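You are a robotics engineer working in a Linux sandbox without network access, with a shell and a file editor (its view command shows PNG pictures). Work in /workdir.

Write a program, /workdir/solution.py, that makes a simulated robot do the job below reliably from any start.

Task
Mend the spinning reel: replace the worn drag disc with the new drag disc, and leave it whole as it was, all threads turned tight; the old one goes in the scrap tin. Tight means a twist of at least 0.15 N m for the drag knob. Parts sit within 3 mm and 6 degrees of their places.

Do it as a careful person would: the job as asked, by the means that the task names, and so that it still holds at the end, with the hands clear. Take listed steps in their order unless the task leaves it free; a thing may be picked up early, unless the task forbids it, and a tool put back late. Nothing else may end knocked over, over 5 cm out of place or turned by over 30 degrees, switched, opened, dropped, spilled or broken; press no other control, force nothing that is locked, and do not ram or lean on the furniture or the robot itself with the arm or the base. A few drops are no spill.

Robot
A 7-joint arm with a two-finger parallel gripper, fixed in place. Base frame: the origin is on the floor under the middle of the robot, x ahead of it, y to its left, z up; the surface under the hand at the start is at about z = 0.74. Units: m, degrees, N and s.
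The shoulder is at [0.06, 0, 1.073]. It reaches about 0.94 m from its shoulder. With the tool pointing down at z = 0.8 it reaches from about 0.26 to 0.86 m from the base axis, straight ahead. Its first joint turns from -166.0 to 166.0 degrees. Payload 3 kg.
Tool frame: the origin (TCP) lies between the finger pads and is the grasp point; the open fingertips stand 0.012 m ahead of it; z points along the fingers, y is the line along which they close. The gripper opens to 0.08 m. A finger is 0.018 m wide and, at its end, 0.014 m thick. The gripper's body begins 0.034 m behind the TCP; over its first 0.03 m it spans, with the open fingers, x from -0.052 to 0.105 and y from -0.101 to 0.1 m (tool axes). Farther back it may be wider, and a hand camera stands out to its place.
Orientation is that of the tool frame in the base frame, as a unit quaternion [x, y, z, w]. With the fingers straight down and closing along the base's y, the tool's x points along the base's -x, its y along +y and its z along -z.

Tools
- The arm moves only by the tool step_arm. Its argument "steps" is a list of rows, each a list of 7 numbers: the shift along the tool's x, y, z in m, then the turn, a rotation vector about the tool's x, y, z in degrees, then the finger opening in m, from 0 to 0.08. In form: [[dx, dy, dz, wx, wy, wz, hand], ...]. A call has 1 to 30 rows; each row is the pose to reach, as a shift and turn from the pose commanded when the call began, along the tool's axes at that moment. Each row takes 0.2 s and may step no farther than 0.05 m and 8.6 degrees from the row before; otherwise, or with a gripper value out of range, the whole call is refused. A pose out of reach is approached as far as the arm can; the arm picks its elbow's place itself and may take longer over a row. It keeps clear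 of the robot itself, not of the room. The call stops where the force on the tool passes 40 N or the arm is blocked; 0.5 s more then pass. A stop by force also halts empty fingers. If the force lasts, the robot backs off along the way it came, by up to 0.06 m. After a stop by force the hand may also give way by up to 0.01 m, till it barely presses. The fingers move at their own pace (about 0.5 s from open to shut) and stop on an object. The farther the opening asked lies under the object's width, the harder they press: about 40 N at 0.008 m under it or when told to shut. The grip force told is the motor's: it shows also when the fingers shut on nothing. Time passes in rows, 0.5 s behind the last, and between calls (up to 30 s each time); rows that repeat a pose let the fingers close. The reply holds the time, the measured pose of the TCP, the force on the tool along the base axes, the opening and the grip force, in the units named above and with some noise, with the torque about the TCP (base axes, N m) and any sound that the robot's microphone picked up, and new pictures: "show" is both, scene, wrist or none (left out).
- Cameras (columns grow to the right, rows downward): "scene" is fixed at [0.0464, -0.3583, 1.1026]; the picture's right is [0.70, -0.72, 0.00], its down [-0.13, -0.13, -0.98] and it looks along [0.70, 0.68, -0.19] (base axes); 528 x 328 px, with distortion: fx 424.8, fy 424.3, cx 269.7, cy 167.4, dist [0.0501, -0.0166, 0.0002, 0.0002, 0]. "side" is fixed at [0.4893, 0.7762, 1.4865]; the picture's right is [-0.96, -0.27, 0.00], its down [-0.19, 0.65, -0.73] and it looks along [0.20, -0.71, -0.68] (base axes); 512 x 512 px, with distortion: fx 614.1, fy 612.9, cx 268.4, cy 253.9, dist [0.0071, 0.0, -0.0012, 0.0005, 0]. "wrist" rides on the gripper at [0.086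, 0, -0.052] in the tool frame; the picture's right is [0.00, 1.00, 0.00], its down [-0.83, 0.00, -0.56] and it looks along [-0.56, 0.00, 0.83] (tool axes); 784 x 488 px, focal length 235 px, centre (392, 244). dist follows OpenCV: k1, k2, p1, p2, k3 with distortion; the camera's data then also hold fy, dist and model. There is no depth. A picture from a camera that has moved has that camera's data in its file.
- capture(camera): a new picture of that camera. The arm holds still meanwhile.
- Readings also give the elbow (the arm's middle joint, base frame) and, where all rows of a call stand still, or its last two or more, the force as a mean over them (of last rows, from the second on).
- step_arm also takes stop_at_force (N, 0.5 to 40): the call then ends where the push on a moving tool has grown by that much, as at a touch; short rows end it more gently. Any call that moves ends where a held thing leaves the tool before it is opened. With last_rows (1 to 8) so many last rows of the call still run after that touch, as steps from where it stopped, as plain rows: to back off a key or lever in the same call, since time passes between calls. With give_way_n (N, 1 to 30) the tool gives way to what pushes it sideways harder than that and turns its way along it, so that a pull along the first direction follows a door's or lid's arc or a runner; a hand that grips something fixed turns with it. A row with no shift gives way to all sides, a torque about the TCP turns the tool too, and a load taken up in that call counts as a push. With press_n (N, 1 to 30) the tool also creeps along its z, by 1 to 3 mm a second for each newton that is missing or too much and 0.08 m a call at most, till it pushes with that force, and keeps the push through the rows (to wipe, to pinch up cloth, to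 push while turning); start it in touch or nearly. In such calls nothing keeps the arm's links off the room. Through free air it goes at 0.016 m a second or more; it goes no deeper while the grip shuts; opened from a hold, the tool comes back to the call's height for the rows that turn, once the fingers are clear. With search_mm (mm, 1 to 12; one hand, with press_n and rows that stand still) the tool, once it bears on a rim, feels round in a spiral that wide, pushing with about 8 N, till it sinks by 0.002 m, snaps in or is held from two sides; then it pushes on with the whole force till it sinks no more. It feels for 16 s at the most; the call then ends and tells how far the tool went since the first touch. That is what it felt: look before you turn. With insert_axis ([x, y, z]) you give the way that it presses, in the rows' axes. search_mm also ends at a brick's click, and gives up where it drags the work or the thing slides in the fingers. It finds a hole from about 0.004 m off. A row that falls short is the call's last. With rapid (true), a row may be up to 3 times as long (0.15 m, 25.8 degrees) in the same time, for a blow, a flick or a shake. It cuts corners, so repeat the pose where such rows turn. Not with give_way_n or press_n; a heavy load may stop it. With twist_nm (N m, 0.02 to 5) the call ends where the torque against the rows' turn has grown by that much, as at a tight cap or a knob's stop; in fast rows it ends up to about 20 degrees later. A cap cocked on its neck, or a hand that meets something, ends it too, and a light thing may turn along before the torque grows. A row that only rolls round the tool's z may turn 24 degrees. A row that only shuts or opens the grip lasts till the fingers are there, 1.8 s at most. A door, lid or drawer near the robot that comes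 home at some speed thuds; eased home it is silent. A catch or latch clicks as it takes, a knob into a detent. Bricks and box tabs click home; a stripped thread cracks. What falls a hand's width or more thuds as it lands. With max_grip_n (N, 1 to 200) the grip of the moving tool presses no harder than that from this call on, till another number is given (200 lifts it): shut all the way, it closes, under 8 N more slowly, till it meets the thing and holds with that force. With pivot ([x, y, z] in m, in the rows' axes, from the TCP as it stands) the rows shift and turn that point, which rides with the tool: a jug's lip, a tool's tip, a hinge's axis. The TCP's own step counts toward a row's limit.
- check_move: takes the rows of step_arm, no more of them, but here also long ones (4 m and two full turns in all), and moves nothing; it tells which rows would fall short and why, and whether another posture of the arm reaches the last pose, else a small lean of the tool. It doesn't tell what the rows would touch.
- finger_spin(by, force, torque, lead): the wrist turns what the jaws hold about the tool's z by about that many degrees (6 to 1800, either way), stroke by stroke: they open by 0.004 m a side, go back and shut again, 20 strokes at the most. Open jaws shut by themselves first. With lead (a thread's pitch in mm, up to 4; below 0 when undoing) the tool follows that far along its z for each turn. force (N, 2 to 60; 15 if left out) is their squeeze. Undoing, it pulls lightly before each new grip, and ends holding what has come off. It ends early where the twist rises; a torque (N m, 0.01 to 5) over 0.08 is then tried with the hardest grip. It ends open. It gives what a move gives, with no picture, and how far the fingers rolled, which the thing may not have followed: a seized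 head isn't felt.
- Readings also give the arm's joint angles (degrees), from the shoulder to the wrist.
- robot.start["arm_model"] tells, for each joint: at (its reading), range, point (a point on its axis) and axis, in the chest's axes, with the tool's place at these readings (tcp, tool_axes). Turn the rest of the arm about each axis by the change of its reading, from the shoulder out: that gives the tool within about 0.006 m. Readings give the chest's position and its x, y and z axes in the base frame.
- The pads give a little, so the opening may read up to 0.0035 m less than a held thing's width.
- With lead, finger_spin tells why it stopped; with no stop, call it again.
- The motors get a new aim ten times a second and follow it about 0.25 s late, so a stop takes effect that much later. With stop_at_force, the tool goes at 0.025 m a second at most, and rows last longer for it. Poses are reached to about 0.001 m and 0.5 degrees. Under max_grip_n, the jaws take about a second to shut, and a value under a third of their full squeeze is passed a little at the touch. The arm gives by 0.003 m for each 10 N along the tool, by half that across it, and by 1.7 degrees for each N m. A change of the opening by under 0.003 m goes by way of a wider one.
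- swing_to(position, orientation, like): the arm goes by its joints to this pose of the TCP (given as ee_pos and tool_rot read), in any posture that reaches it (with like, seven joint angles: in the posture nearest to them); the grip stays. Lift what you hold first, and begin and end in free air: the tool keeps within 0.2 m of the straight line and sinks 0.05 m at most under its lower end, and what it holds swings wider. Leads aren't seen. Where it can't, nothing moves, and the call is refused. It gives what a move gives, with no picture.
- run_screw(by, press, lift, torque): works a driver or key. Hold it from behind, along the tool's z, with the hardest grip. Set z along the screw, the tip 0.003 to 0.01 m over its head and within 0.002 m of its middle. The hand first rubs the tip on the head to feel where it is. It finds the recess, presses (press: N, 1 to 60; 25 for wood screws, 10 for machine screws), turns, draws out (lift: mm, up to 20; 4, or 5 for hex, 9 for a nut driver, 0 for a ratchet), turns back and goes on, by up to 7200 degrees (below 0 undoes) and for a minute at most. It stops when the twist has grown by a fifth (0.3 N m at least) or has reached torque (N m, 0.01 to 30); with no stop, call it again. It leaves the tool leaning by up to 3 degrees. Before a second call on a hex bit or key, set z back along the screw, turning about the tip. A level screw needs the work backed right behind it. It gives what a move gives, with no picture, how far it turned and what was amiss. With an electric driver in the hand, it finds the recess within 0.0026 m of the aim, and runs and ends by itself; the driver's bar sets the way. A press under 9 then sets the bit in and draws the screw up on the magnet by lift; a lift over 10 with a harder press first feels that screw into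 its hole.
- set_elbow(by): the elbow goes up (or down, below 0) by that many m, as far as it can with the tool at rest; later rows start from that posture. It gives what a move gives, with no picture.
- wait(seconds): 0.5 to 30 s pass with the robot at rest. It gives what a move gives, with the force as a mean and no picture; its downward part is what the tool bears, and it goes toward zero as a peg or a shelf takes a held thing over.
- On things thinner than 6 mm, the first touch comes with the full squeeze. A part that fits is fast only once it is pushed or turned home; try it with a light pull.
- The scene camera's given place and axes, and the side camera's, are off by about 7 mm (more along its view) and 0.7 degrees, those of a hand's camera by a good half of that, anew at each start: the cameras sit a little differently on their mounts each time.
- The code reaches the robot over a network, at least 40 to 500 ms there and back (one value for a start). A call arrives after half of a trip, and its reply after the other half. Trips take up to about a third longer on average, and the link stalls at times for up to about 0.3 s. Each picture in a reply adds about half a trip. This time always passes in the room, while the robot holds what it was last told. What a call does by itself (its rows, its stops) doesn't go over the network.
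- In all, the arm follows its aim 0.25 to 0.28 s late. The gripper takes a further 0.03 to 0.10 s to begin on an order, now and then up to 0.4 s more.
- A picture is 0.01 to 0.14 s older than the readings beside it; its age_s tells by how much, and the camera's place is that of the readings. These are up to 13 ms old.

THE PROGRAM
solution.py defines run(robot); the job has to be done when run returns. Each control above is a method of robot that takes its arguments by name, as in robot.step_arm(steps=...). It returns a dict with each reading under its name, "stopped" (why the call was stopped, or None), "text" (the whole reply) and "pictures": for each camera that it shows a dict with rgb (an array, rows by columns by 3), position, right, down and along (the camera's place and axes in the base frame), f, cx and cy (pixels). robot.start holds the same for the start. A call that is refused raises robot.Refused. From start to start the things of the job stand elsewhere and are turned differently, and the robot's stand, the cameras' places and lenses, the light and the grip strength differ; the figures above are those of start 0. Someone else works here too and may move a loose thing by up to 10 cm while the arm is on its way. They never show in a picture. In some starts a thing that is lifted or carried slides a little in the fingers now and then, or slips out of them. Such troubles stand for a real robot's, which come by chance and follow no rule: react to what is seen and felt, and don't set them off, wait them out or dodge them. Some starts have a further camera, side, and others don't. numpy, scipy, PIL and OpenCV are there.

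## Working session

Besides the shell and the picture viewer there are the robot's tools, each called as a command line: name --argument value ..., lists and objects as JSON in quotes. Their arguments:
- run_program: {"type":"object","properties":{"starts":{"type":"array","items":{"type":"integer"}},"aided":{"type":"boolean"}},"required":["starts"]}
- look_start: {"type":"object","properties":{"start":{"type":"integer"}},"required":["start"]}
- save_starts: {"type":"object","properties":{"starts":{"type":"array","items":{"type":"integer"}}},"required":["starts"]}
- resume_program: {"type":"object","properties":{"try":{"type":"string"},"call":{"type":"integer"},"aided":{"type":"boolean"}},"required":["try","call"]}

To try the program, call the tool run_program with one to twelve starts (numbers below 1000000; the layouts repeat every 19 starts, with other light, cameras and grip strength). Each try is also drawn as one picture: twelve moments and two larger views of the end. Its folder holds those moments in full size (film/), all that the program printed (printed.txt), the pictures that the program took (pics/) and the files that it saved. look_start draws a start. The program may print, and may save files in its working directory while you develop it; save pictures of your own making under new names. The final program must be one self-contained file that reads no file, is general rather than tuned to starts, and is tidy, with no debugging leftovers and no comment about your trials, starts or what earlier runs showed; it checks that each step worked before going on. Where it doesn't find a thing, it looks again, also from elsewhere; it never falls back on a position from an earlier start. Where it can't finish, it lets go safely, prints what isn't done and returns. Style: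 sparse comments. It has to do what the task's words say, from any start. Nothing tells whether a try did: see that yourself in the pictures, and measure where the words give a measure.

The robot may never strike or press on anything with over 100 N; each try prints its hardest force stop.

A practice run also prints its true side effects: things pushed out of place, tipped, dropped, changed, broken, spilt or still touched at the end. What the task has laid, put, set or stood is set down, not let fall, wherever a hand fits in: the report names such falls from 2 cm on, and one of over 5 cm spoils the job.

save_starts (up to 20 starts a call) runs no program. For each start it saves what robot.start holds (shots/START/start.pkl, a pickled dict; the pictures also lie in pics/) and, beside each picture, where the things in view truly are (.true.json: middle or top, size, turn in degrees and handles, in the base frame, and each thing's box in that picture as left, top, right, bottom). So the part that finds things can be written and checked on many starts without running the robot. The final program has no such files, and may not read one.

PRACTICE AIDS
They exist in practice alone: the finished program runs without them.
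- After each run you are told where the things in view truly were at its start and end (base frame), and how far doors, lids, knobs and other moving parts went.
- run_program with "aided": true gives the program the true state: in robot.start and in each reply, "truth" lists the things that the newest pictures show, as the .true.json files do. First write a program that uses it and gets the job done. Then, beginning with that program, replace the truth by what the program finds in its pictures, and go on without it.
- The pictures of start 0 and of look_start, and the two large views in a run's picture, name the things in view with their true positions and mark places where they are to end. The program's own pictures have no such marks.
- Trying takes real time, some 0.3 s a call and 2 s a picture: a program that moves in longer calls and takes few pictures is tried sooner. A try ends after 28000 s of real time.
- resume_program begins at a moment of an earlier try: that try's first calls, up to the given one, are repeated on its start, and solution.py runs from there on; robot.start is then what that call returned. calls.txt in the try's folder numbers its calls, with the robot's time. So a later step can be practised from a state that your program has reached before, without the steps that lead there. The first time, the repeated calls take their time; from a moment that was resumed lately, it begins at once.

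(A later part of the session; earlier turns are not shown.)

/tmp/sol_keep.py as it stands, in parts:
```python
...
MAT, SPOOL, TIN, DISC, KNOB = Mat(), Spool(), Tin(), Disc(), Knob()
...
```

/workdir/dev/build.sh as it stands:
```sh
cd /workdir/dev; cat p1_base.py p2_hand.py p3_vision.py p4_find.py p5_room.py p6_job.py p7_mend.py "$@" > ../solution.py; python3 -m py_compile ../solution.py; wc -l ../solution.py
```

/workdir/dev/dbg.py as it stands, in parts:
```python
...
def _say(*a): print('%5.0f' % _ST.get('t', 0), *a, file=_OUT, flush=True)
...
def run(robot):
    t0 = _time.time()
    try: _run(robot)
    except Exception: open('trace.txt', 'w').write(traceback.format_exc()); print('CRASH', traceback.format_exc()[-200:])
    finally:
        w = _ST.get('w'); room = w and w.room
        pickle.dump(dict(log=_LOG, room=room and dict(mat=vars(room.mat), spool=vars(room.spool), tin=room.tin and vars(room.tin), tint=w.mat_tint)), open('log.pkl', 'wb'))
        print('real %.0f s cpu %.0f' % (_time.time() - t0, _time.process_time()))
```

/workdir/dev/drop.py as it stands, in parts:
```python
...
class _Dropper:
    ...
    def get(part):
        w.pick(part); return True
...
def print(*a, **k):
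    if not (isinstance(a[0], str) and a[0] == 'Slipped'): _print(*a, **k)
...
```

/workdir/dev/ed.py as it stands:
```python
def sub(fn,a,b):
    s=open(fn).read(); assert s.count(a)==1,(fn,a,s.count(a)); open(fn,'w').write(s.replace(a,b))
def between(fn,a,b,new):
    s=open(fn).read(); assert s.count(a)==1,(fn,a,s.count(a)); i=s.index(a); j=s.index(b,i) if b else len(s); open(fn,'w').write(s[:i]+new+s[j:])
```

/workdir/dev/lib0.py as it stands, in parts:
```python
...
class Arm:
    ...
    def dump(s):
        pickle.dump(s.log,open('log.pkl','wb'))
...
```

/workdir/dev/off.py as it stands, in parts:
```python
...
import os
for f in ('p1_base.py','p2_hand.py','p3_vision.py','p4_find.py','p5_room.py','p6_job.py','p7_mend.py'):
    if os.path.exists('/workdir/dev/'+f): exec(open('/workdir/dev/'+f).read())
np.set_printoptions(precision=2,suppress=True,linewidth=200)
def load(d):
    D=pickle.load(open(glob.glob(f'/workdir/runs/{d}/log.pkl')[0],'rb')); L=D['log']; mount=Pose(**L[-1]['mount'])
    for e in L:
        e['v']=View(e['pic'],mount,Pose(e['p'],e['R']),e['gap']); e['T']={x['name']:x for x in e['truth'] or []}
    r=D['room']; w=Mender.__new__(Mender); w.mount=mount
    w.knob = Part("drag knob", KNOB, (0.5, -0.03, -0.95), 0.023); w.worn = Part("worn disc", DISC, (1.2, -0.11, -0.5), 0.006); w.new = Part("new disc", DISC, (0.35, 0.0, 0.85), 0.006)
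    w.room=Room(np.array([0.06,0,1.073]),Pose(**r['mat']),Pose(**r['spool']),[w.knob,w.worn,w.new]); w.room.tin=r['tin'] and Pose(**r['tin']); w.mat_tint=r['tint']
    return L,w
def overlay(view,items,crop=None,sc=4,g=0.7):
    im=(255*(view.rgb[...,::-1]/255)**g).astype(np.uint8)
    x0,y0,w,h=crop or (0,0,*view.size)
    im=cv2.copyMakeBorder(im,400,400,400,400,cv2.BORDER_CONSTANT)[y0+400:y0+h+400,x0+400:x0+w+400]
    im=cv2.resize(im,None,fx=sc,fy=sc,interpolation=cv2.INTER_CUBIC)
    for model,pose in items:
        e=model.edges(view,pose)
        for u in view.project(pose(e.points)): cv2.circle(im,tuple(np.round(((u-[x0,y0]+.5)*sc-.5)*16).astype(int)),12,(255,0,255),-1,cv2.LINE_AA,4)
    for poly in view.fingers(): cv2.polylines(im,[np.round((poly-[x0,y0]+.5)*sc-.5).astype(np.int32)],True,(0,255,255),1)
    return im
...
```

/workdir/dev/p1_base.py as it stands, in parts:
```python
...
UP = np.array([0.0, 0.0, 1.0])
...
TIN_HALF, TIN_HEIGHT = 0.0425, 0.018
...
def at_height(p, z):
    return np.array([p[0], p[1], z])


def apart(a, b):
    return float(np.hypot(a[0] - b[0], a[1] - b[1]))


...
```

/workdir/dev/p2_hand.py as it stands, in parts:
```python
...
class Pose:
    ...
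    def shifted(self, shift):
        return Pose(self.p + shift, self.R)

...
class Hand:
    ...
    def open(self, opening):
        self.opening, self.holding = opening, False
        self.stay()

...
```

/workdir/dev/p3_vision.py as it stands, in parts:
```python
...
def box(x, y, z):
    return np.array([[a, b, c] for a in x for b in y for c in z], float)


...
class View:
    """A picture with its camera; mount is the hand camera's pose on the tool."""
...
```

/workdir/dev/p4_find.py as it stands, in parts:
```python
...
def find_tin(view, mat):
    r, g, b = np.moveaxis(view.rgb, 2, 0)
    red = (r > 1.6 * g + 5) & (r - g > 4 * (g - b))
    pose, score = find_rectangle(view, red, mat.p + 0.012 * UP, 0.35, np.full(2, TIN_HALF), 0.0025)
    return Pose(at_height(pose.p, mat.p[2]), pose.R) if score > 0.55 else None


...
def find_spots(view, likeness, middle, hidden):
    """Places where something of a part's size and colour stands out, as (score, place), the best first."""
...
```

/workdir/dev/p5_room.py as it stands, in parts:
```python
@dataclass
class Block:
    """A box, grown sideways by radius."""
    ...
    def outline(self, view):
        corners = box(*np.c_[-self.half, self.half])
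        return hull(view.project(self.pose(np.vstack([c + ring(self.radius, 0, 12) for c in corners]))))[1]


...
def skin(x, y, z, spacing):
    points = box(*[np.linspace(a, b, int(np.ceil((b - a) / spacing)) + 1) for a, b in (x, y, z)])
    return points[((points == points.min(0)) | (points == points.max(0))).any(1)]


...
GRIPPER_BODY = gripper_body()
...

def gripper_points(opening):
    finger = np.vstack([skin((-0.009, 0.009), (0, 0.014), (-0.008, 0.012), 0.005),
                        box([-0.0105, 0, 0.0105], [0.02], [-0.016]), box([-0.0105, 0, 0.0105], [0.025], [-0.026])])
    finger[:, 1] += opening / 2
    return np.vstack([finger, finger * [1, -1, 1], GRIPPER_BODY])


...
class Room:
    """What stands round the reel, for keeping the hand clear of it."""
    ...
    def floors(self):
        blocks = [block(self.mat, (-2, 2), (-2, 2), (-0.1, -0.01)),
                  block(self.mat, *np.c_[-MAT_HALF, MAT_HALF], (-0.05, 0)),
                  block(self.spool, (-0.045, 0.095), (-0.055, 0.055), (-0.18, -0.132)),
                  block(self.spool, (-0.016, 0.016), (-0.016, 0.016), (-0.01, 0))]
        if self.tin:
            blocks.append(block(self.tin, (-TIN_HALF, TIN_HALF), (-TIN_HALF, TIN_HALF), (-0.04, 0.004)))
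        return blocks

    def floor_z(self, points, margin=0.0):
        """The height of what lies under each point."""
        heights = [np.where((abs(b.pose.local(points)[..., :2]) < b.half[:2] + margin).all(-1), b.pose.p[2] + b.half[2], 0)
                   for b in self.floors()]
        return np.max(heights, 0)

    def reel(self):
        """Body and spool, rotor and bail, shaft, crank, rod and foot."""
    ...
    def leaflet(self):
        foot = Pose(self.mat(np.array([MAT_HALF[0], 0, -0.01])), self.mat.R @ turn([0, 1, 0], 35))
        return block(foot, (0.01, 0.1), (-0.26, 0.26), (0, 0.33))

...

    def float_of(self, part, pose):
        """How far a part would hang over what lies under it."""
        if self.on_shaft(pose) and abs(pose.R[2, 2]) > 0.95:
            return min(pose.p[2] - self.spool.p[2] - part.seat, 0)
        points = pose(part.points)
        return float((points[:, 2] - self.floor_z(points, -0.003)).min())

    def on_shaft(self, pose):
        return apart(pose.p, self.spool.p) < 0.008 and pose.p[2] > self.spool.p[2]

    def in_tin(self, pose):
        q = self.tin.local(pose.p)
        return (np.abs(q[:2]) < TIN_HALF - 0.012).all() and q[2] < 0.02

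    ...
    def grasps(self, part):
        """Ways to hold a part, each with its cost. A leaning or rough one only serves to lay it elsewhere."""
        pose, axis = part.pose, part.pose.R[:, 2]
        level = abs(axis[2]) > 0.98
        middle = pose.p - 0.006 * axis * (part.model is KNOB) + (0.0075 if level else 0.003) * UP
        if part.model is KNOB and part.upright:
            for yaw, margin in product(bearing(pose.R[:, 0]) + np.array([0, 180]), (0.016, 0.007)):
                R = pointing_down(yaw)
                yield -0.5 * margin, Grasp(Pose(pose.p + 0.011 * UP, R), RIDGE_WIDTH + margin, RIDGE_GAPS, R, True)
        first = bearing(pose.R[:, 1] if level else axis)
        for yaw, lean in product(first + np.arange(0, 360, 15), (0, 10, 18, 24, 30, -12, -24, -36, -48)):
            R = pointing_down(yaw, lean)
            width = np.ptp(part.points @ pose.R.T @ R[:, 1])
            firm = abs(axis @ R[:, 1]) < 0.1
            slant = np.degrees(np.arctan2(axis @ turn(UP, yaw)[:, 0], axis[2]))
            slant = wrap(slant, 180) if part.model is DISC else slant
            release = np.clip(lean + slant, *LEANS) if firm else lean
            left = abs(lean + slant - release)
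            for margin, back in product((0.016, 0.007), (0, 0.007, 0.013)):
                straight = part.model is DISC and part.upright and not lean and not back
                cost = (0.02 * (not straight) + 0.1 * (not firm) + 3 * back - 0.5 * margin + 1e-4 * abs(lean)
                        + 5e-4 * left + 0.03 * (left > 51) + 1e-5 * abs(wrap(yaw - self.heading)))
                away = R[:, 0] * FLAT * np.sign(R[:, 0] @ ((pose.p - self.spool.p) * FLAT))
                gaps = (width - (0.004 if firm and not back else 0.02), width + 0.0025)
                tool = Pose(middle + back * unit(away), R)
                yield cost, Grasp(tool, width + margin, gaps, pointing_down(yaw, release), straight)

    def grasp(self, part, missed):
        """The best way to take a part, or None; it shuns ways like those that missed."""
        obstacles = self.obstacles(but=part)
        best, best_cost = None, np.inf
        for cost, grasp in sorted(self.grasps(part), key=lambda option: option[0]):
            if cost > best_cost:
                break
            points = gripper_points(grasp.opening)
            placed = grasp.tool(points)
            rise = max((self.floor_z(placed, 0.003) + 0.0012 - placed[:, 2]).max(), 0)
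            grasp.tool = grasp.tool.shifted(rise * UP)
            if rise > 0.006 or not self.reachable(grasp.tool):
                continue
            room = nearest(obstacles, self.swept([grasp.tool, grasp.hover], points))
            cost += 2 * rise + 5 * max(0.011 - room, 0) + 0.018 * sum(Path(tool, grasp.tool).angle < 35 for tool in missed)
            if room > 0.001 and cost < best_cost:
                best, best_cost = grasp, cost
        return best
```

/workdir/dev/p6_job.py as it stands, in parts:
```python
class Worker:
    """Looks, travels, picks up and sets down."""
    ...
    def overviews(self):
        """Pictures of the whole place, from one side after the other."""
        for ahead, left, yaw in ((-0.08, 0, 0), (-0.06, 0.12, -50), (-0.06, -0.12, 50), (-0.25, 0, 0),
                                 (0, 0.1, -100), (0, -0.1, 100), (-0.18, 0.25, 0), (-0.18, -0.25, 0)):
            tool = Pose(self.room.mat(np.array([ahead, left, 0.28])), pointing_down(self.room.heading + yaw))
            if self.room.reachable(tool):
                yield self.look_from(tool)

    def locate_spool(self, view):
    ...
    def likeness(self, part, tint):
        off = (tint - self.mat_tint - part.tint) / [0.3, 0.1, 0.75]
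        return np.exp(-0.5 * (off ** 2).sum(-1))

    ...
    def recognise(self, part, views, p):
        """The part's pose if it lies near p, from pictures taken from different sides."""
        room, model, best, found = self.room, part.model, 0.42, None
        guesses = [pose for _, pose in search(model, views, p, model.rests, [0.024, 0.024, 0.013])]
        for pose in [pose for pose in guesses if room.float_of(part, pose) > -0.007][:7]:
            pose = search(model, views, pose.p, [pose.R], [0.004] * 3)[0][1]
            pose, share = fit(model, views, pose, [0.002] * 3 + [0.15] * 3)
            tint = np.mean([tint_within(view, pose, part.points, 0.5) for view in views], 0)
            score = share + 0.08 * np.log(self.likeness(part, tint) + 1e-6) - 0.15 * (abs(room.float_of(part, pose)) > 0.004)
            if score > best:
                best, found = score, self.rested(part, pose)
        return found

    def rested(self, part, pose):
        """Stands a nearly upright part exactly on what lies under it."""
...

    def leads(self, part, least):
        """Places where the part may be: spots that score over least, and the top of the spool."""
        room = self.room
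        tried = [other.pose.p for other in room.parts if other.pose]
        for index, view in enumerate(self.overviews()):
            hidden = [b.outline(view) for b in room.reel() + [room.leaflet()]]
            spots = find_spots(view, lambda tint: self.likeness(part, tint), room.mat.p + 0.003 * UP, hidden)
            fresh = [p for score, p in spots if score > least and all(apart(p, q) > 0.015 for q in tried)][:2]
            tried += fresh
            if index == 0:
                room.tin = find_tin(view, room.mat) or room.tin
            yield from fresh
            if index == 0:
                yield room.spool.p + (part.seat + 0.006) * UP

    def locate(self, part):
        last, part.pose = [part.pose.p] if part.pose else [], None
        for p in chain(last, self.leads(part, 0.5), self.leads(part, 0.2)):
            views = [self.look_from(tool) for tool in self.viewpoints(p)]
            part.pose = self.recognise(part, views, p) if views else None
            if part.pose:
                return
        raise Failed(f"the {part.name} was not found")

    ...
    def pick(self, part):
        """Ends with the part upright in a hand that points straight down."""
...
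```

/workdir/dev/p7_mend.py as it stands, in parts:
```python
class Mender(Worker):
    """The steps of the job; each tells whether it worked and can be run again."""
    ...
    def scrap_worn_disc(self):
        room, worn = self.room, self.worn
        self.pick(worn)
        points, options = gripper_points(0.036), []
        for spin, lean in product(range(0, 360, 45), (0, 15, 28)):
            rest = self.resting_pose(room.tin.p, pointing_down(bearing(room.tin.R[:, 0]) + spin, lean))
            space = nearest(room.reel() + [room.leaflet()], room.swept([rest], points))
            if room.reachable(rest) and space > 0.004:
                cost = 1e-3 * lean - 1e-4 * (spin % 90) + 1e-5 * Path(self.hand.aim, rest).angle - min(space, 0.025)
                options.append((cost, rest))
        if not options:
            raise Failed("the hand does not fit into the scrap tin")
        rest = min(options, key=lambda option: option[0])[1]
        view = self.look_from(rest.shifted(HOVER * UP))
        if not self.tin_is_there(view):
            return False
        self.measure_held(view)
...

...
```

```bash
cd /workdir/runs; show(){ awk -v a=$2 -v b=$3 '$1>=a && $1<=b' 027_start$1/steps.txt | grep -v "still_there True" | cut -c1-165; echo; }; show 10 770 1094; show 8 1440 1547;  show 8 1025 1245; show 10 1520 1879; show 14 1030 1486
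```

```text
  774 !! Slipped in travel [-11.3 -79.2  68.7]
  797 recognise worn [   1.8 -193.1 -122. ] tilt 89 | true tilt 90 [ 0.2 -0.3  0.2] [0.38, 0.31, 0.45, 0.18, 0.31] #62
  828 take True yaw 90 lean 30 gap 0.0290 held [2.  0.  2.2] [0.46] #65
  842       stop: row 4: the force on the tool changed by z 0.7633 [0.  0.  0.2] 0.01
  846 lower_and_release True worn [-204.2  -50.3 -126.8] tilt 17 | true tilt 90 [-246.4  -44.6   -4.6]  #65
  858 recognise NO at [-204.2  -50.3 -126.8] worn [0.16, 0.17, 0.22, 0.15, 0.26] #67
  879 recognise NO at [ 0.  0. 12.] worn [0.22, 0.25, 0.28, 0.24, 0.28] #70
  949 recognise NO at [ 0.  0. 12.] worn [0.3, 0.29, 0.28, 0.28, 0.3] #80
  970 recognise NO at [-269.1  -38.5 -137. ] worn [0.48, 0.35, 0.25, 0.34, 0.25] #83
  991 recognise NO at [-246.3 -120.5 -137. ] worn [0.23, 0.23, 0.23, 0.23, 0.24] #86
 1006 recognise NO at [-198.3 -120.4 -137. ] worn [0.3, 0.29, 0.26, 0.23, 0.29] #88
 1026 recognise NO at [-273.3  -90.8 -137. ] worn [0.44, 0.25, 0.33, 0.26, 0.26] #91
 1043 recognise NO at [-102.6  182.4 -137. ] worn [0.14, 0.2, 0.17, 0.17, 0.17] #93
 1094 recognise NO at [-271.9  -61.1 -137. ] worn [0.28, 0.26, 0.26, 0.28, 0.21] #99
 1094 DROP FAILED worn disc out [   1.8 -192.7 -122.2] tilt 90 the worn disc was not found now unseen

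 1447 !! Slipped in travel [ -15.2 -112.4   67.1]
 1472 recognise worn [ -51.5 -154.9 -130. ] tilt 0 | true tilt 180 [-0.6 -0.2  0.4] [0.68, 0.68, 0.7, 0.68, 0.68] #131
 1510 take True yaw 87 lean 0 gap 0.0290 held [-0.4  0.   7.3] [0.56] #134
 1522       stop: row 5: the force on the tool changed by z 0.7671 [-0.2 -0.5  0.7] -0.03
 1525 lower_and_release False worn | true tilt 180 [ -51.  -155.2 -130.4]  #134
 1531       stop: row 5: the force on the tool changed by z 0.7668 [ 0.1 -0.7  2. ] 0.00
 1534 lower_and_release False worn | true tilt 180 [ -51.  -155.2 -130.4]  #134
 1543       stop: row 15: the force on the tool changed b z 0.7574 [-0.2  0.3  0.5] 0.00
 1547 lower_and_release True worn [-206.1 -199.7 -140.2] tilt 0 | true tilt 180 [ -77.9 -141.4   -9.9]  #134
 1547 DROP ok worn disc out [ -51.  -155.2 -130.4] tilt 180 100 s

 1030 !! Slipped in travel [-0.4  0.8 67.3]
 1054 recognise worn [-0.3 -0.1  6. ] tilt 0 | true tilt 180 [-0.1  0.3  0.4] [0.81, 0.81, 0.82, 0.83, 0.81] #93
 1084 take True yaw 0 lean 0 gap 0.0264 held [0.  0.  7.9] [0.79] #96
 1087       stop: row 11: the force on the tool changed b z 0.9217 [-0.1  0.   0.8] -0.01
 1087 !! Slipped in pick [-0.2  0.2 31.3]
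 1110 recognise worn [-0.3 -0.3  6. ] tilt 0 | true tilt 180 [-0.   0.2  0.4] [0.81, 0.79, 0.82, 0.81, 0.81] #99
 1131 take True yaw 3 lean 0 gap 0.0263 held [-0.2  0.   7.9] [0.78] #101
 1138       stop: row 6: the held thing left the tool; th z 0.9580 [-0.3 -0.5  0.3] 0.02
 1138 !! Slipped in travel [-50.4 -14.9  67.6]
 1160 recognise worn [ -57.5  -56.9 -134. ] tilt 0 | true tilt 0 [-0.3 -0.3  0.4] [0.88, 0.89, 0.9, 0.9, 0.89] #104
 1185 take True yaw 29 lean 30 gap 0.0270 held [ 4.3  0.  10.2] [0.54] #107
 1199 lower_and_release True worn [-165.3  -50.  -135.9] tilt 1 | true tilt 0 [-81.2 -71.8  -1.6]  #107
 1210 recognise worn [-165.5  -50.3 -144. ] tilt 0 | true tilt 0 [-0.1 -0.3  0.4] [0.8, 0.79, 0.79, 0.79, 0.8] #109
 1230 take True yaw -1 lean 0 gap 0.0269 held [0.4 0.  7.3] [0.74] #111
 1245 lower_and_release True worn [-166.2  -50.2 -143.8] tilt 0 | true tilt 0 [-0.7 -0.7  0.6]  #111
 1245 DROP ok worn disc out [-0.4 -0.4  5.6] tilt 180 216 s

 1523 !! Slipped in travel [-6.2  1.2 66.1]
 1546 recognise NO at [ 0.  0. 29.] drag [0.36, 0.33, 0.51, 0.3, 0.34] #143
 1578 recognise NO at [-436.2   82.9 -137. ] drag [0.3, 0.28, 0.28, 0.27, 0.3] #147
 1603 recognise NO at [-380.9    2.3 -137. ] drag [0.24, 0.29, 0.23, 0.29, 0.2] #150
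 1645 recognise drag [ -65.3   -0.1 -129. ] tilt 0 [0.78, 0.82, 0.67, 0.82, 0.82] #154
 1681 take False yaw 1 lean 30 gap 0.0494 held  [0.71] #157
 1694 recognise drag [ -61.8   -0.5 -129. ] tilt 0 [0.8, 0.68, 0.68, 0.63, 0.67] #159
 1717       stop: row 19: the force on the tool changed b z 0.7653 [-0.3 -0.6  0.3] 0.01
 1720 take False yaw 1 lean 30 gap 0.0494 held  [0.67] #160
 1732 recognise drag [ -62.2   -0.7 -129. ] tilt 0 [0.81, 0.66, 0.63, 0.6, 0.62] #162
 1770 take False yaw 2 lean 30 gap 0.0494 held  [0.7] #165
 1783 recognise drag [ -61.     0.5 -129. ] tilt 0 [0.81, 0.71, 0.62, 0.64, 0.7] #167
 1816 take True yaw 1 lean 30 gap 0.0313 held [-8.8  0.   9.7] [0.65] #170
 1830 lower_and_release True drag [-165.6    0.4 -130.6] tilt 0  #170
 1840 recognise drag [-167.5   -1.8 -139. ] tilt 0 [1.0, 0.77, 0.77, 0.7, 1.0] #172
 1864 take True yaw -1 lean 0 gap 0.0110 held [ 0.5  0.  10.8] [0.61] #174
 1875       stop: row 19: the force on the tool changed b z 0.7620 [ 0.4 -0.4  1.6] -0.02
 1879 lower_and_release True drag [-165.7    0.3 -139. ] tilt 0  #174
 1879 DROP ok drag knob in unseen 356 s

 1031 !! Slipped in travel [-4.3 -2.7 65.9]
 1050 recognise NO at [-0.  0. 29.] drag [0.32, 0.28, 0.33, 0.27, 0.28] #106
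 1072 recognise NO at [ -36.1  -39.2 -137. ] drag [0.55, 0.52, 0.48, 0.49, 0.39] #110
 1090 recognise NO at [-378.1   86.1 -137. ] drag [0.25, 0.2, 0.25, 0.34, 0.22] #113
 1103 recognise NO at [-376.8   16.8 -137. ] drag [0.29, 0.32, 0.33, 0.26, 0.28] #115
 1127 recognise NO at [-365.7  -59.6 -137. ] drag [0.13, 0.12, 0.13, 0.12, 0.13] #118
 1160 recognise NO at [ -56.2  423.3 -137. ] drag [0.21, 0.25, 0.25, 0.12, 0.18] #123
 1179 recognise NO at [ -47.4  -39.2 -137. ] drag [0.4, 0.47, 0.51, 0.27, 0.52] #125
 1195 recognise NO at [-0.  0. 29.] drag [0.33, 0.34, 0.36, 0.27, 0.27] #127
 1215 recognise NO at [-371.1   28.1 -137. ] drag [0.23, 0.28, 0.32, 0.33, 0.27] #130
 1227 recognise NO at [-417.9  -10.  -137. ] drag [0.28, 0.19, 0.12, 0.22, 0.3] #132
 1248 recognise NO at [ -19.6 -211.8 -137. ] drag [0.2, 0.17, 0.24, 0.15, 0.15] #135
 1266 recognise NO at [ -67.6 -200.4 -137. ] drag [0.29, 0.22, 0.3, 0.25, 0.28] #137
 1288 recognise NO at [-378.3    9.7 -137. ] drag [0.21, 0.26, 0.27, 0.33, 0.3] #140
 1305 recognise NO at [-378.1   69.1 -137. ] drag [0.23, 0.32, 0.27, 0.37, 0.23] #142
 1332 recognise NO at [-361.5  -61.  -137. ] drag [0.26, 0.2, 0.09, 0.11, 0.2] #145
 1350 recognise NO at [-367.   -21.4 -137. ] drag [0.26, 0.3, 0.22, 0.22, 0.18] #147
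 1372 recognise drag [ -38.4  -39.2 -119.5] tilt 130 [0.56, 0.55, 0.64, 0.54, 0.69] #150
 1388 still_there False drag [ -38.4  -39.2 -119.5] tilt 130 [0.11] #151
 1390 take False yaw 23 lean 30 gap 0.0501 held  [0.11] #151
 1400 recognise drag [ -39.9  -39.4 -116.7] tilt 1 [0.81, 0.82, 0.82, 0.52, 0.55] #153
 1428 take True yaw 41 lean 30 gap 0.0308 held [-10.8   0.    8.5] [0.61] #155
 1440 lower_and_release True drag [-165.4 -149.3 -128.2] tilt 2  #155
 1450 recognise drag [-165.4 -149.6 -139. ] tilt 0 [0.91, 0.94, 0.98, 0.94, 0.96] #157
 1472 take True yaw -4 lean 0 gap 0.0112 held [ 0.5  0.  10.9] [0.59] #159
 1482       stop: row 20: the force on the tool changed b z 0.7616 [ 0.2 -1.1  0.8] 0.02
 1486 lower_and_release True drag [-165.1 -148.8 -140. ] tilt 0  #159
 1486 DROP ok drag knob in unseen 455 s
```

```bash
cd /workdir/dev; python3 - <<'E'
from ed import *
sub('p5_room.py','(-0.18, -0.132))','(-0.18, -0.128))')
between('p5_room.py','def gripper_points','@dataclass\nclass Part','''def finger_points(opening):
    finger = np.vstack([skin((-0.009, 0.009), (0, 0.014), (-0.008, 0.012), 0.005),
                        box([-0.0105, 0, 0.0105], [0.02], [-0.016]), box([-0.0105, 0, 0.0105], [0.025], [-0.026])])
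    finger[:, 1] += opening / 2
    return np.vstack([finger, finger * [1, -1, 1]])


def gripper_points(opening):
    return np.vstack([finger_points(opening), GRIPPER_BODY])


''')
sub('p5_room.py','''            points = gripper_points(grasp.opening)
            placed''','''            points = np.vstack([gripper_points(grasp.opening), finger_points(grasp.gaps[1])])
            placed''')
sub('p5_room.py','width + 0.0025)','width + (0.0006 if firm else 0.0025))')
sub('p5_room.py','< TIN_HALF - 0.012).all() and q[2] < 0.02','< TIN_HALF - 0.007).all() and q[2] < 0.022')
sub('p5_room.py','''    def float_of(self''','''    def nooks(self):
        """Places where a fallen part is hard to see from above."""
        places = [self.spool(np.array([x, y, 0])) for x, y in ((-0.055, 0), (-0.04, 0.045), (-0.04, -0.045),
                                                               (0.01, 0.065), (0.01, -0.065))]
        return [self.over_floor(p) for p in places + [self.tin.p]]

    def over_floor(self, p):
        return at_height(p, self.floor_z(p) + 0.011)

    def float_of(self''')
between('p6_job.py','    def leads(self','    def locate(self','''    def leads(self, part, least):
        """Places where the part may be: spots that score over least, the top of the spool and the nooks."""
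        room = self.room
        tried = [other.pose.p for other in room.parts if other.pose]
        for index, view in enumerate(self.overviews()):
            if index == 0:
                room.tin = find_tin(view, room.mat) or room.tin
            hidden = [b.outline(view) for b in room.reel() + [room.leaflet()]]
            spots = find_spots(view, lambda tint: self.likeness(part, tint), room.mat.p + 0.003 * UP, hidden)
            fresh = [p for score, p in spots if score > least and all(apart(p, q) > 0.015 for q in tried)][:2]
            tried += fresh
            yield from map(room.over_floor, fresh)
            if index == 0:
                yield room.spool.p + (part.seat + 0.006) * UP
            if index == 1:
                yield from room.nooks()

''')
sub('p6_job.py','[0.024, 0.024, 0.013]','[0.024, 0.024, 0.015]')
sub('p7_mend.py','''        self.pick(worn)
        points''','''        try:
            self.pick(worn)
        except Failed:
            if worn.pose and room.in_tin(worn.pose):
                return True
            raise
        points''')
E
sed -n '/def scrap_worn/,/def aim_at/p' p7_mend.py
```

```text
    def scrap_worn_disc(self):
        room, worn = self.room, self.worn
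        try:
            self.pick(worn)
        except Failed:
            if worn.pose and room.in_tin(worn.pose):
                return True
            raise
        points, options = gripper_points(0.036), []
        for spin, lean in product(range(0, 360, 45), (0, 15, 28)):
            rest = self.resting_pose(room.tin.p, pointing_down(bearing(room.tin.R[:, 0]) + spin, lean))
            space = nearest(room.reel() + [room.leaflet()], room.swept([rest], points))
            if room.reachable(rest) and space > 0.004:
                cost = 1e-3 * lean - 1e-4 * (spin % 90) + 1e-5 * Path(self.hand.aim, rest).angle - min(space, 0.025)
                options.append((cost, rest))
        if not options:
            raise Failed("the hand does not fit into the scrap tin")
        rest = min(options, key=lambda option: option[0])[1]
        view = self.look_from(rest.shifted(HOVER * UP))
        if not self.tin_is_there(view):
            return False
        self.measure_held(view)
        return (self.lower_and_release(self.resting_pose(room.tin.p, rest.R), 0.036, 0.008)
                and self.still_there(worn) and self.tin_is_there(self.look()) and room.in_tin(worn.pose))

    def aim_at_shaft(self, R):
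```

```bash
cd /workdir/dev; python3 - <<'E'
from ed import *
sub('p6_job.py','''                room.tin = find_tin(view, room.mat) or room.tin
''','''                room.tin = find_tin(view, room.mat) or room.tin
                self.locate_spool(view)
''')
E
cat > shift.py <<'E'

# ---- moved-things practice: wrong beliefs ----
import random
_done = set()
def _vec(w, side=False):
    d = random.choice([random.uniform(0.006, 0.025), random.uniform(0.025, 0.1)]); a = random.uniform(0, 6.283)
    if side: a = random.uniform(1.57, 4.71)
    return w.room.mat.R @ np.array([d * np.cos(a), d * np.sin(a), 0])
def _reel(w, key):
    if key in _done or random.random() < 0.35: _done.add(key); return
    _done.add(key); room = w.room; d = _vec(w, True)
    for p in room.parts:
        if p.pose and room.on_shaft(p.pose): p.pose = p.pose.shifted(d)
    room.spool = room.spool.shifted(d); room.home = room.home + d; _say('** REEL', key, d * 1000)
def _before(cls, name, f):
    g = getattr(cls, name)
    def h(self, *a, **k):
        f(self, *a); return g(self, *a, **k)
    setattr(cls, name, h)
_before(Mender, 'look_round', lambda w: random.seed(int(abs(w.robot.start['ee_pos'][0] * 1e4 + w.robot.start['ee_pos'][1] * 1e7)) + 1))
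_before(Mender, 'unscrew', lambda w: _reel(w, 'unscrew'))
_before(Mender, 'scrap_worn_disc', lambda w: _reel(w, 'worn'))
_before(Mender, 'aim_at_shaft', lambda w, R: _reel(w, 'aim' + w.load.name))
_pick = Worker.pick
def _p(w, part):
    _pick(w, part)
    if part is w.worn and 'tin' not in _done:
        _done.add('tin'); d = _vec(w, True); w.room.tin = w.room.tin.shifted(d); _say('** TIN', d * 1000)
Worker.pick = _p
_loc = Worker.locate
def _l(w, part):
    _loc(w, part)
    if _ST.get('fn') == 'pick' and part is not w.worn and part.name not in _done:
        _done.add(part.name); d = _vec(w, True); part.pose = w.rested(part, part.pose.shifted(d))
        part.pose.p[2] = max(part.pose.p[2], w.room.floor_z(part.pose.p) + part.model.height / 2); _say('** PART', part.name, d * 1000)
Worker.locate = _l
E
python3 - <<'E'
from ed import *
sub('dbg.py',"        pickle.dump(dict(log=_LOG,","        for e in _LOG: e['pic']['rgb'] = cv2.imencode('.jpg', e['pic']['rgb'], [cv2.IMWRITE_JPEG_QUALITY, 97, cv2.IMWRITE_JPEG_SAMPLING_FACTOR, cv2.IMWRITE_JPEG_SAMPLING_FACTOR_444])[1]\n        pickle.dump(dict(log=_LOG,")
between('off.py','def load(d):','def overlay','''class Entry(dict):
    def __missing__(e,k):
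        if k=='T': return {x['name']:x for x in e['truth'] or []}
        pic=dict(e['pic']); pic['rgb']=cv2.imdecode(pic['rgb'],1); return View(pic,e['m'],Pose(e['p'],e['R']),e['gap'])
def load(d):
    D=pickle.load(open(glob.glob(f'/workdir/runs/{d}/log.pkl')[0],'rb')); mount=Pose(**D['log'][-1]['mount']); L=[Entry(e,m=mount) for e in D['log']]
    class Rb: start=dict(ee_pos=[0,0,0],tool_rot=[0,1,0,0],finger_gap=0.08,force=[0,0,0],wrist_torque=[0,0,0])
    r=D['room']; w=Mender(Rb); w.mount=mount
    w.room=Room(np.array([0.06,0,1.073]),Pose(**r['mat']),Pose(**r['spool']),[w.knob,w.worn,w.new]); w.room.tin=r['tin'] and Pose(**r['tin']); w.mat_tint=r['tint']
    return L,w
''')
E
python3 -c "
import cv2,numpy as np; print(len(cv2.imencode('.jpg', np.zeros((50,50,3),np.uint8), [cv2.IMWRITE_JPEG_QUALITY, 97, cv2.IMWRITE_JPEG_SAMPLING_FACTOR, cv2.IMWRITE_JPEG_SAMPLING_FACTOR_444])[1]))"; bash build.sh dbg.py shift.py
```

```text
714
1569 ../solution.py
```

run_program --starts '[0,1,2,4,6,7,9,15]' --aided true

```text
start 0: the program ran to its end; ended at 833 s after 463 calls; force stops 0; side effects: none; picture: runs/028_start0/film.png
truly, at the start (base frame, m): reel spool middle [0.705, 0.15, 0.869], turned -90.0 degrees; new drag disc middle [0.655, 0.391, 0.746], turned -12.0 degrees; drag knob middle [0.705, 0.15, 0.913], turned -90.0 degrees; worn drag disc middle [0.705, 0.15, 0.896], turned -90.0 degrees; scrap tin top [0.68, -0.01, 0.754], turned -90.0 degrees
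truly, at the end (base frame, m): reel spool middle [0.699, 0.147, 0.869], turned -86.0 degrees; new drag disc middle [0.699, 0.147, 0.896], turned -55.0 degrees; drag knob middle [0.699, 0.147, 0.913], turned -85.0 degrees; worn drag disc middle [0.681, -0.014, 0.76], turned -41.0 degrees; scrap tin top [0.681, -0.011, 0.754], turned -90.0 degrees; spinning reel middle [0.721, 0.157, 0.83], turned -86.0 degrees; reel board middle [0.721, 0.149, 0.748], turned -90.0 degrees; scrap tin middle [0.681, -0.011, 0.759], turned -90.0 degrees
Blocked None take_knob_off [-1.1 -0.1 70.6]
The new disc is fitted, the drag knob is tight and the worn disc lies in the scrap tin.
real 638 s cpu 68

start 1: the program ran to its end; ended at 800 s after 464 calls; force stops 0; side effects: none; picture: runs/028_start1/film.png
truly, at the start (base frame, m): reel spool middle [0.705, 0.2, 0.869], turned -90.0 degrees; new drag disc middle [0.617, 0.314, 0.756], turned 70.0 degrees; drag knob middle [0.705, 0.2, 0.913], turned -90.0 degrees; worn drag disc middle [0.705, 0.2, 0.896], turned -90.0 degrees; scrap tin top [0.785, 0.354, 0.754], turned -47.0 degrees
truly, at the end (base frame, m): reel spool middle [0.705, 0.199, 0.869], turned -91.0 degrees; new drag disc middle [0.704, 0.2, 0.896], turned 108.0 degrees; drag knob middle [0.704, 0.2, 0.913], turned -90.0 degrees; worn drag disc middle [0.789, 0.356, 0.76], turned -64.0 degrees; scrap tin top [0.785, 0.354, 0.754], turned -47.0 degrees; spinning reel middle [0.727, 0.208, 0.83], turned -90.0 degrees; reel board middle [0.72, 0.2, 0.748], turned -90.0 degrees; scrap tin middle [0.785, 0.354, 0.759], turned -47.0 degrees
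The new disc is fitted, the drag knob is tight and the worn disc lies in the scrap tin.
real 653 s cpu 74

start 2: the program ran to its end; ended at 780 s after 444 calls; force stops 0; side effects: none; picture: runs/028_start2/film.png
truly, at the start (base frame, m): reel spool middle [0.605, 0.463, 0.869], turned -45.0 degrees; new drag disc middle [0.438, 0.545, 0.756], turned 15.0 degrees; drag knob middle [0.605, 0.463, 0.913], turned -45.0 degrees; worn drag disc middle [0.605, 0.463, 0.896], turned -45.0 degrees; scrap tin top [0.7, 0.332, 0.754], turned -45.0 degrees
truly, at the end (base frame, m): reel spool middle [0.605, 0.463, 0.869], turned -44.0 degrees; new drag disc middle [0.605, 0.463, 0.896], turned 31.0 degrees; drag knob middle [0.605, 0.463, 0.913], turned -44.0 degrees; worn drag disc middle [0.7, 0.333, 0.76], turned -18.0 degrees; scrap tin top [0.701, 0.333, 0.754], turned -45.0 degrees; spinning reel middle [0.615, 0.485, 0.83], turned -44.0 degrees; reel board middle [0.616, 0.474, 0.748], turned -45.0 degrees; scrap tin middle [0.701, 0.333, 0.759], turned -45.0 degrees
Blocked None take_knob_off [-0.5 -0.1 70.1]
The new disc is fitted, the drag knob is tight and the worn disc lies in the scrap tin.
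real 629 s cpu 62

start 4: the program ran to its end; ended at 774 s after 461 calls; force stops 0; side effects: none; picture: runs/028_start4/film.png
truly, at the start (base frame, m): reel spool middle [0.392, 0.605, 0.869], turned -45.0 degrees; new drag disc middle [0.308, 0.569, 0.756], turned -100.0 degrees; drag knob middle [0.392, 0.605, 0.913], turned -45.0 degrees; worn drag disc middle [0.392, 0.605, 0.896], turned -45.0 degrees; scrap tin top [0.488, 0.474, 0.754], turned -45.0 degrees; scrap tin middle [0.488, 0.474, 0.759], turned -45.0 degrees
truly, at the end (base frame, m): reel spool middle [0.391, 0.607, 0.869], turned -46.0 degrees; new drag disc middle [0.39, 0.607, 0.896], turned -100.0 degrees; drag knob middle [0.391, 0.606, 0.913], turned 135.0 degrees; worn drag disc middle [0.488, 0.475, 0.76], turned -3.0 degrees; scrap tin top [0.488, 0.474, 0.754], turned -45.0 degrees; spinning reel middle [0.401, 0.628, 0.83], turned -46.0 degrees; reel board middle [0.404, 0.616, 0.748], turned -45.0 degrees; scrap tin middle [0.488, 0.474, 0.759], turned -45.0 degrees
Blocked None take_knob_off [-0.1 -0.2 69.8]
The new disc is fitted, the drag knob is tight and the worn disc lies in the scrap tin.
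real 663 s cpu 73

start 6: the program ran to its end; ended at 781 s after 428 calls; force stops 0; side effects: none; picture: runs/028_start6/film.png
truly, at the start (base frame, m): reel spool middle [0.705, 0.05, 0.869], turned -90.0 degrees; new drag disc middle [0.678, 0.224, 0.756], turned -144.0 degrees; drag knob middle [0.705, 0.05, 0.913], turned -90.0 degrees; worn drag disc middle [0.705, 0.05, 0.896], turned -90.0 degrees; scrap tin top [0.68, -0.11, 0.754], turned -90.0 degrees
truly, at the end (base frame, m): reel spool middle [0.706, 0.051, 0.869], turned -90.0 degrees; new drag disc middle [0.706, 0.051, 0.896], turned -143.0 degrees; drag knob middle [0.705, 0.051, 0.913], turned 89.0 degrees; worn drag disc middle [0.68, -0.107, 0.76], turned -130.0 degrees; scrap tin top [0.681, -0.11, 0.754], turned -90.0 degrees; spinning reel middle [0.728, 0.059, 0.83], turned -90.0 degrees; reel board middle [0.721, 0.05, 0.748], turned -90.0 degrees; scrap tin middle [0.681, -0.11, 0.759], turned -90.0 degrees
The new disc is fitted, the drag knob is tight and the worn disc lies in the scrap tin.
real 655 s cpu 71

start 7: the program ran to its end; ended at 812 s after 448 calls; force stops 0; side effects: none; picture: runs/028_start7/film.png
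truly, at the start (base frame, m): reel spool middle [0.675, 0.322, 0.869], turned -45.0 degrees; new drag disc middle [0.519, 0.331, 0.752], turned 8.0 degrees; drag knob middle [0.675, 0.322, 0.913], turned -45.0 degrees; worn drag disc middle [0.675, 0.322, 0.896], turned -45.0 degrees; scrap tin top [0.771, 0.191, 0.754], turned -45.0 degrees
truly, at the end (base frame, m): reel spool middle [0.675, 0.322, 0.869], turned -46.0 degrees; new drag disc middle [0.675, 0.322, 0.896], turned 8.0 degrees; drag knob middle [0.675, 0.322, 0.913], turned -45.0 degrees; worn drag disc middle [0.771, 0.191, 0.76], turned -2.0 degrees; scrap tin top [0.771, 0.191, 0.754], turned -45.0 degrees; spinning reel middle [0.686, 0.344, 0.83], turned -46.0 degrees; reel board middle [0.686, 0.333, 0.748], turned -45.0 degrees; scrap tin middle [0.771, 0.191, 0.759], turned -45.0 degrees
Blocked None take_knob_off [-0.6 -0.3 69.8]
The new disc is fitted, the drag knob is tight and the worn disc lies in the scrap tin.
real 654 s cpu 68

start 9: the program ran to its end; ended at 990 s after 507 calls; force stops 0; side effects: none; picture: runs/028_start9/film.png
truly, at the start (base frame, m): reel spool middle [0.755, 0.15, 0.869], turned -90.0 degrees; new drag disc middle [0.785, 0.288, 0.756], turned 99.0 degrees; drag knob middle [0.755, 0.15, 0.913], turned -90.0 degrees; worn drag disc middle [0.755, 0.15, 0.896], turned -90.0 degrees; scrap tin top [0.73, -0.01, 0.754], turned -90.0 degrees; scrap tin middle [0.73, -0.01, 0.759], turned -90.0 degrees; spinning reel middle [0.778, 0.159, 0.83], turned -90.0 degrees; reel board middle [0.77, 0.15, 0.748], turned -90.0 degrees
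truly, at the end (base frame, m): reel spool middle [0.751, 0.156, 0.869], turned -93.0 degrees; new drag disc middle [0.751, 0.156, 0.896], turned -145.0 degrees; drag knob middle [0.751, 0.156, 0.913], turned -93.0 degrees; worn drag disc middle [0.729, -0.013, 0.76], turned -72.0 degrees; scrap tin top [0.73, -0.009, 0.754], turned -90.0 degrees; spinning reel middle [0.774, 0.163, 0.83], turned -93.0 degrees; reel board middle [0.77, 0.151, 0.748], turned -90.0 degrees; scrap tin middle [0.73, -0.009, 0.759], turned -90.0 degrees
Blocked None take_knob_off [-1.7  0.  70.3]
Slipped new disc pick [ 30.4 136.9 -91. ]
Slipped new disc travel [ 34.5 122.1  67.6]
The new disc is fitted, the drag knob is tight and the worn disc lies in the scrap tin.
real 736 s cpu 83

start 15: the program ran to its end; ended at 844 s after 500 calls; force stops 0; side effects: none; picture: runs/028_start15/film.png
truly, at the start (base frame, m): reel spool middle [0.705, 0.2, 0.869], turned -90.0 degrees; new drag disc middle [0.763, 0.401, 0.756], turned -108.0 degrees; drag knob middle [0.705, 0.2, 0.913], turned -90.0 degrees; worn drag disc middle [0.705, 0.2, 0.896], turned -90.0 degrees; scrap tin top [0.68, 0.04, 0.754], turned -90.0 degrees; scrap tin middle [0.68, 0.04, 0.759], turned -90.0 degrees
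truly, at the end (base frame, m): reel spool middle [0.702, 0.187, 0.869], turned -85.0 degrees; new drag disc middle [0.702, 0.187, 0.896], turned -107.0 degrees; drag knob middle [0.701, 0.187, 0.913], turned -90.0 degrees; worn drag disc middle [0.68, 0.036, 0.76], turned -84.0 degrees; scrap tin top [0.681, 0.04, 0.754], turned -90.0 degrees; spinning reel middle [0.724, 0.197, 0.83], turned -85.0 degrees; reel board middle [0.721, 0.2, 0.748], turned -90.0 degrees; scrap tin middle [0.681, 0.04, 0.759], turned -90.0 degrees
Blocked None take_knob_off [-1.1  0.2 69.5]
The new disc is fitted, the drag knob is tight and the worn disc lies in the scrap tin.
real 686 s cpu 71
```

```bash
cd /workdir; ls; ls runs | tail -20; for s in 0 9 15; do echo "=== $s"; grep -n "REEL" runs/028_start$s/steps.txt | head -30; done
```

```text
__pycache__
dev
pics
runs
shots
solution.py
start0
026_start2
026_start4
026_start7
026_start9
027_start10
027_start12
027_start13
027_start14
027_start3
027_start30
027_start35
027_start8
028_start0
028_start1
028_start15
028_start2
028_start4
028_start6
028_start7
028_start9
=== 0
5:   45 ** REEL unscrew [-24.7  20.1   0. ]
70:  580 ** REEL aimdrag knob [-5.7 -3.3  0. ]
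=== 9
5:   46 ** REEL unscrew [-11.4 -13.3   0. ]
55:  510 ** REEL aimnew disc [-4.3  6.1  0. ]
=== 15
5:   43 ** REEL unscrew [ -2.3 -61.2   0. ]
26:  296 ** REEL worn [ -4.5 -20.    0. ]
59:  485 ** REEL aimnew disc [-16.  -12.7   0. ]
77:  599 ** REEL aimdrag knob [ -3.1 -14.6   0. ]
```

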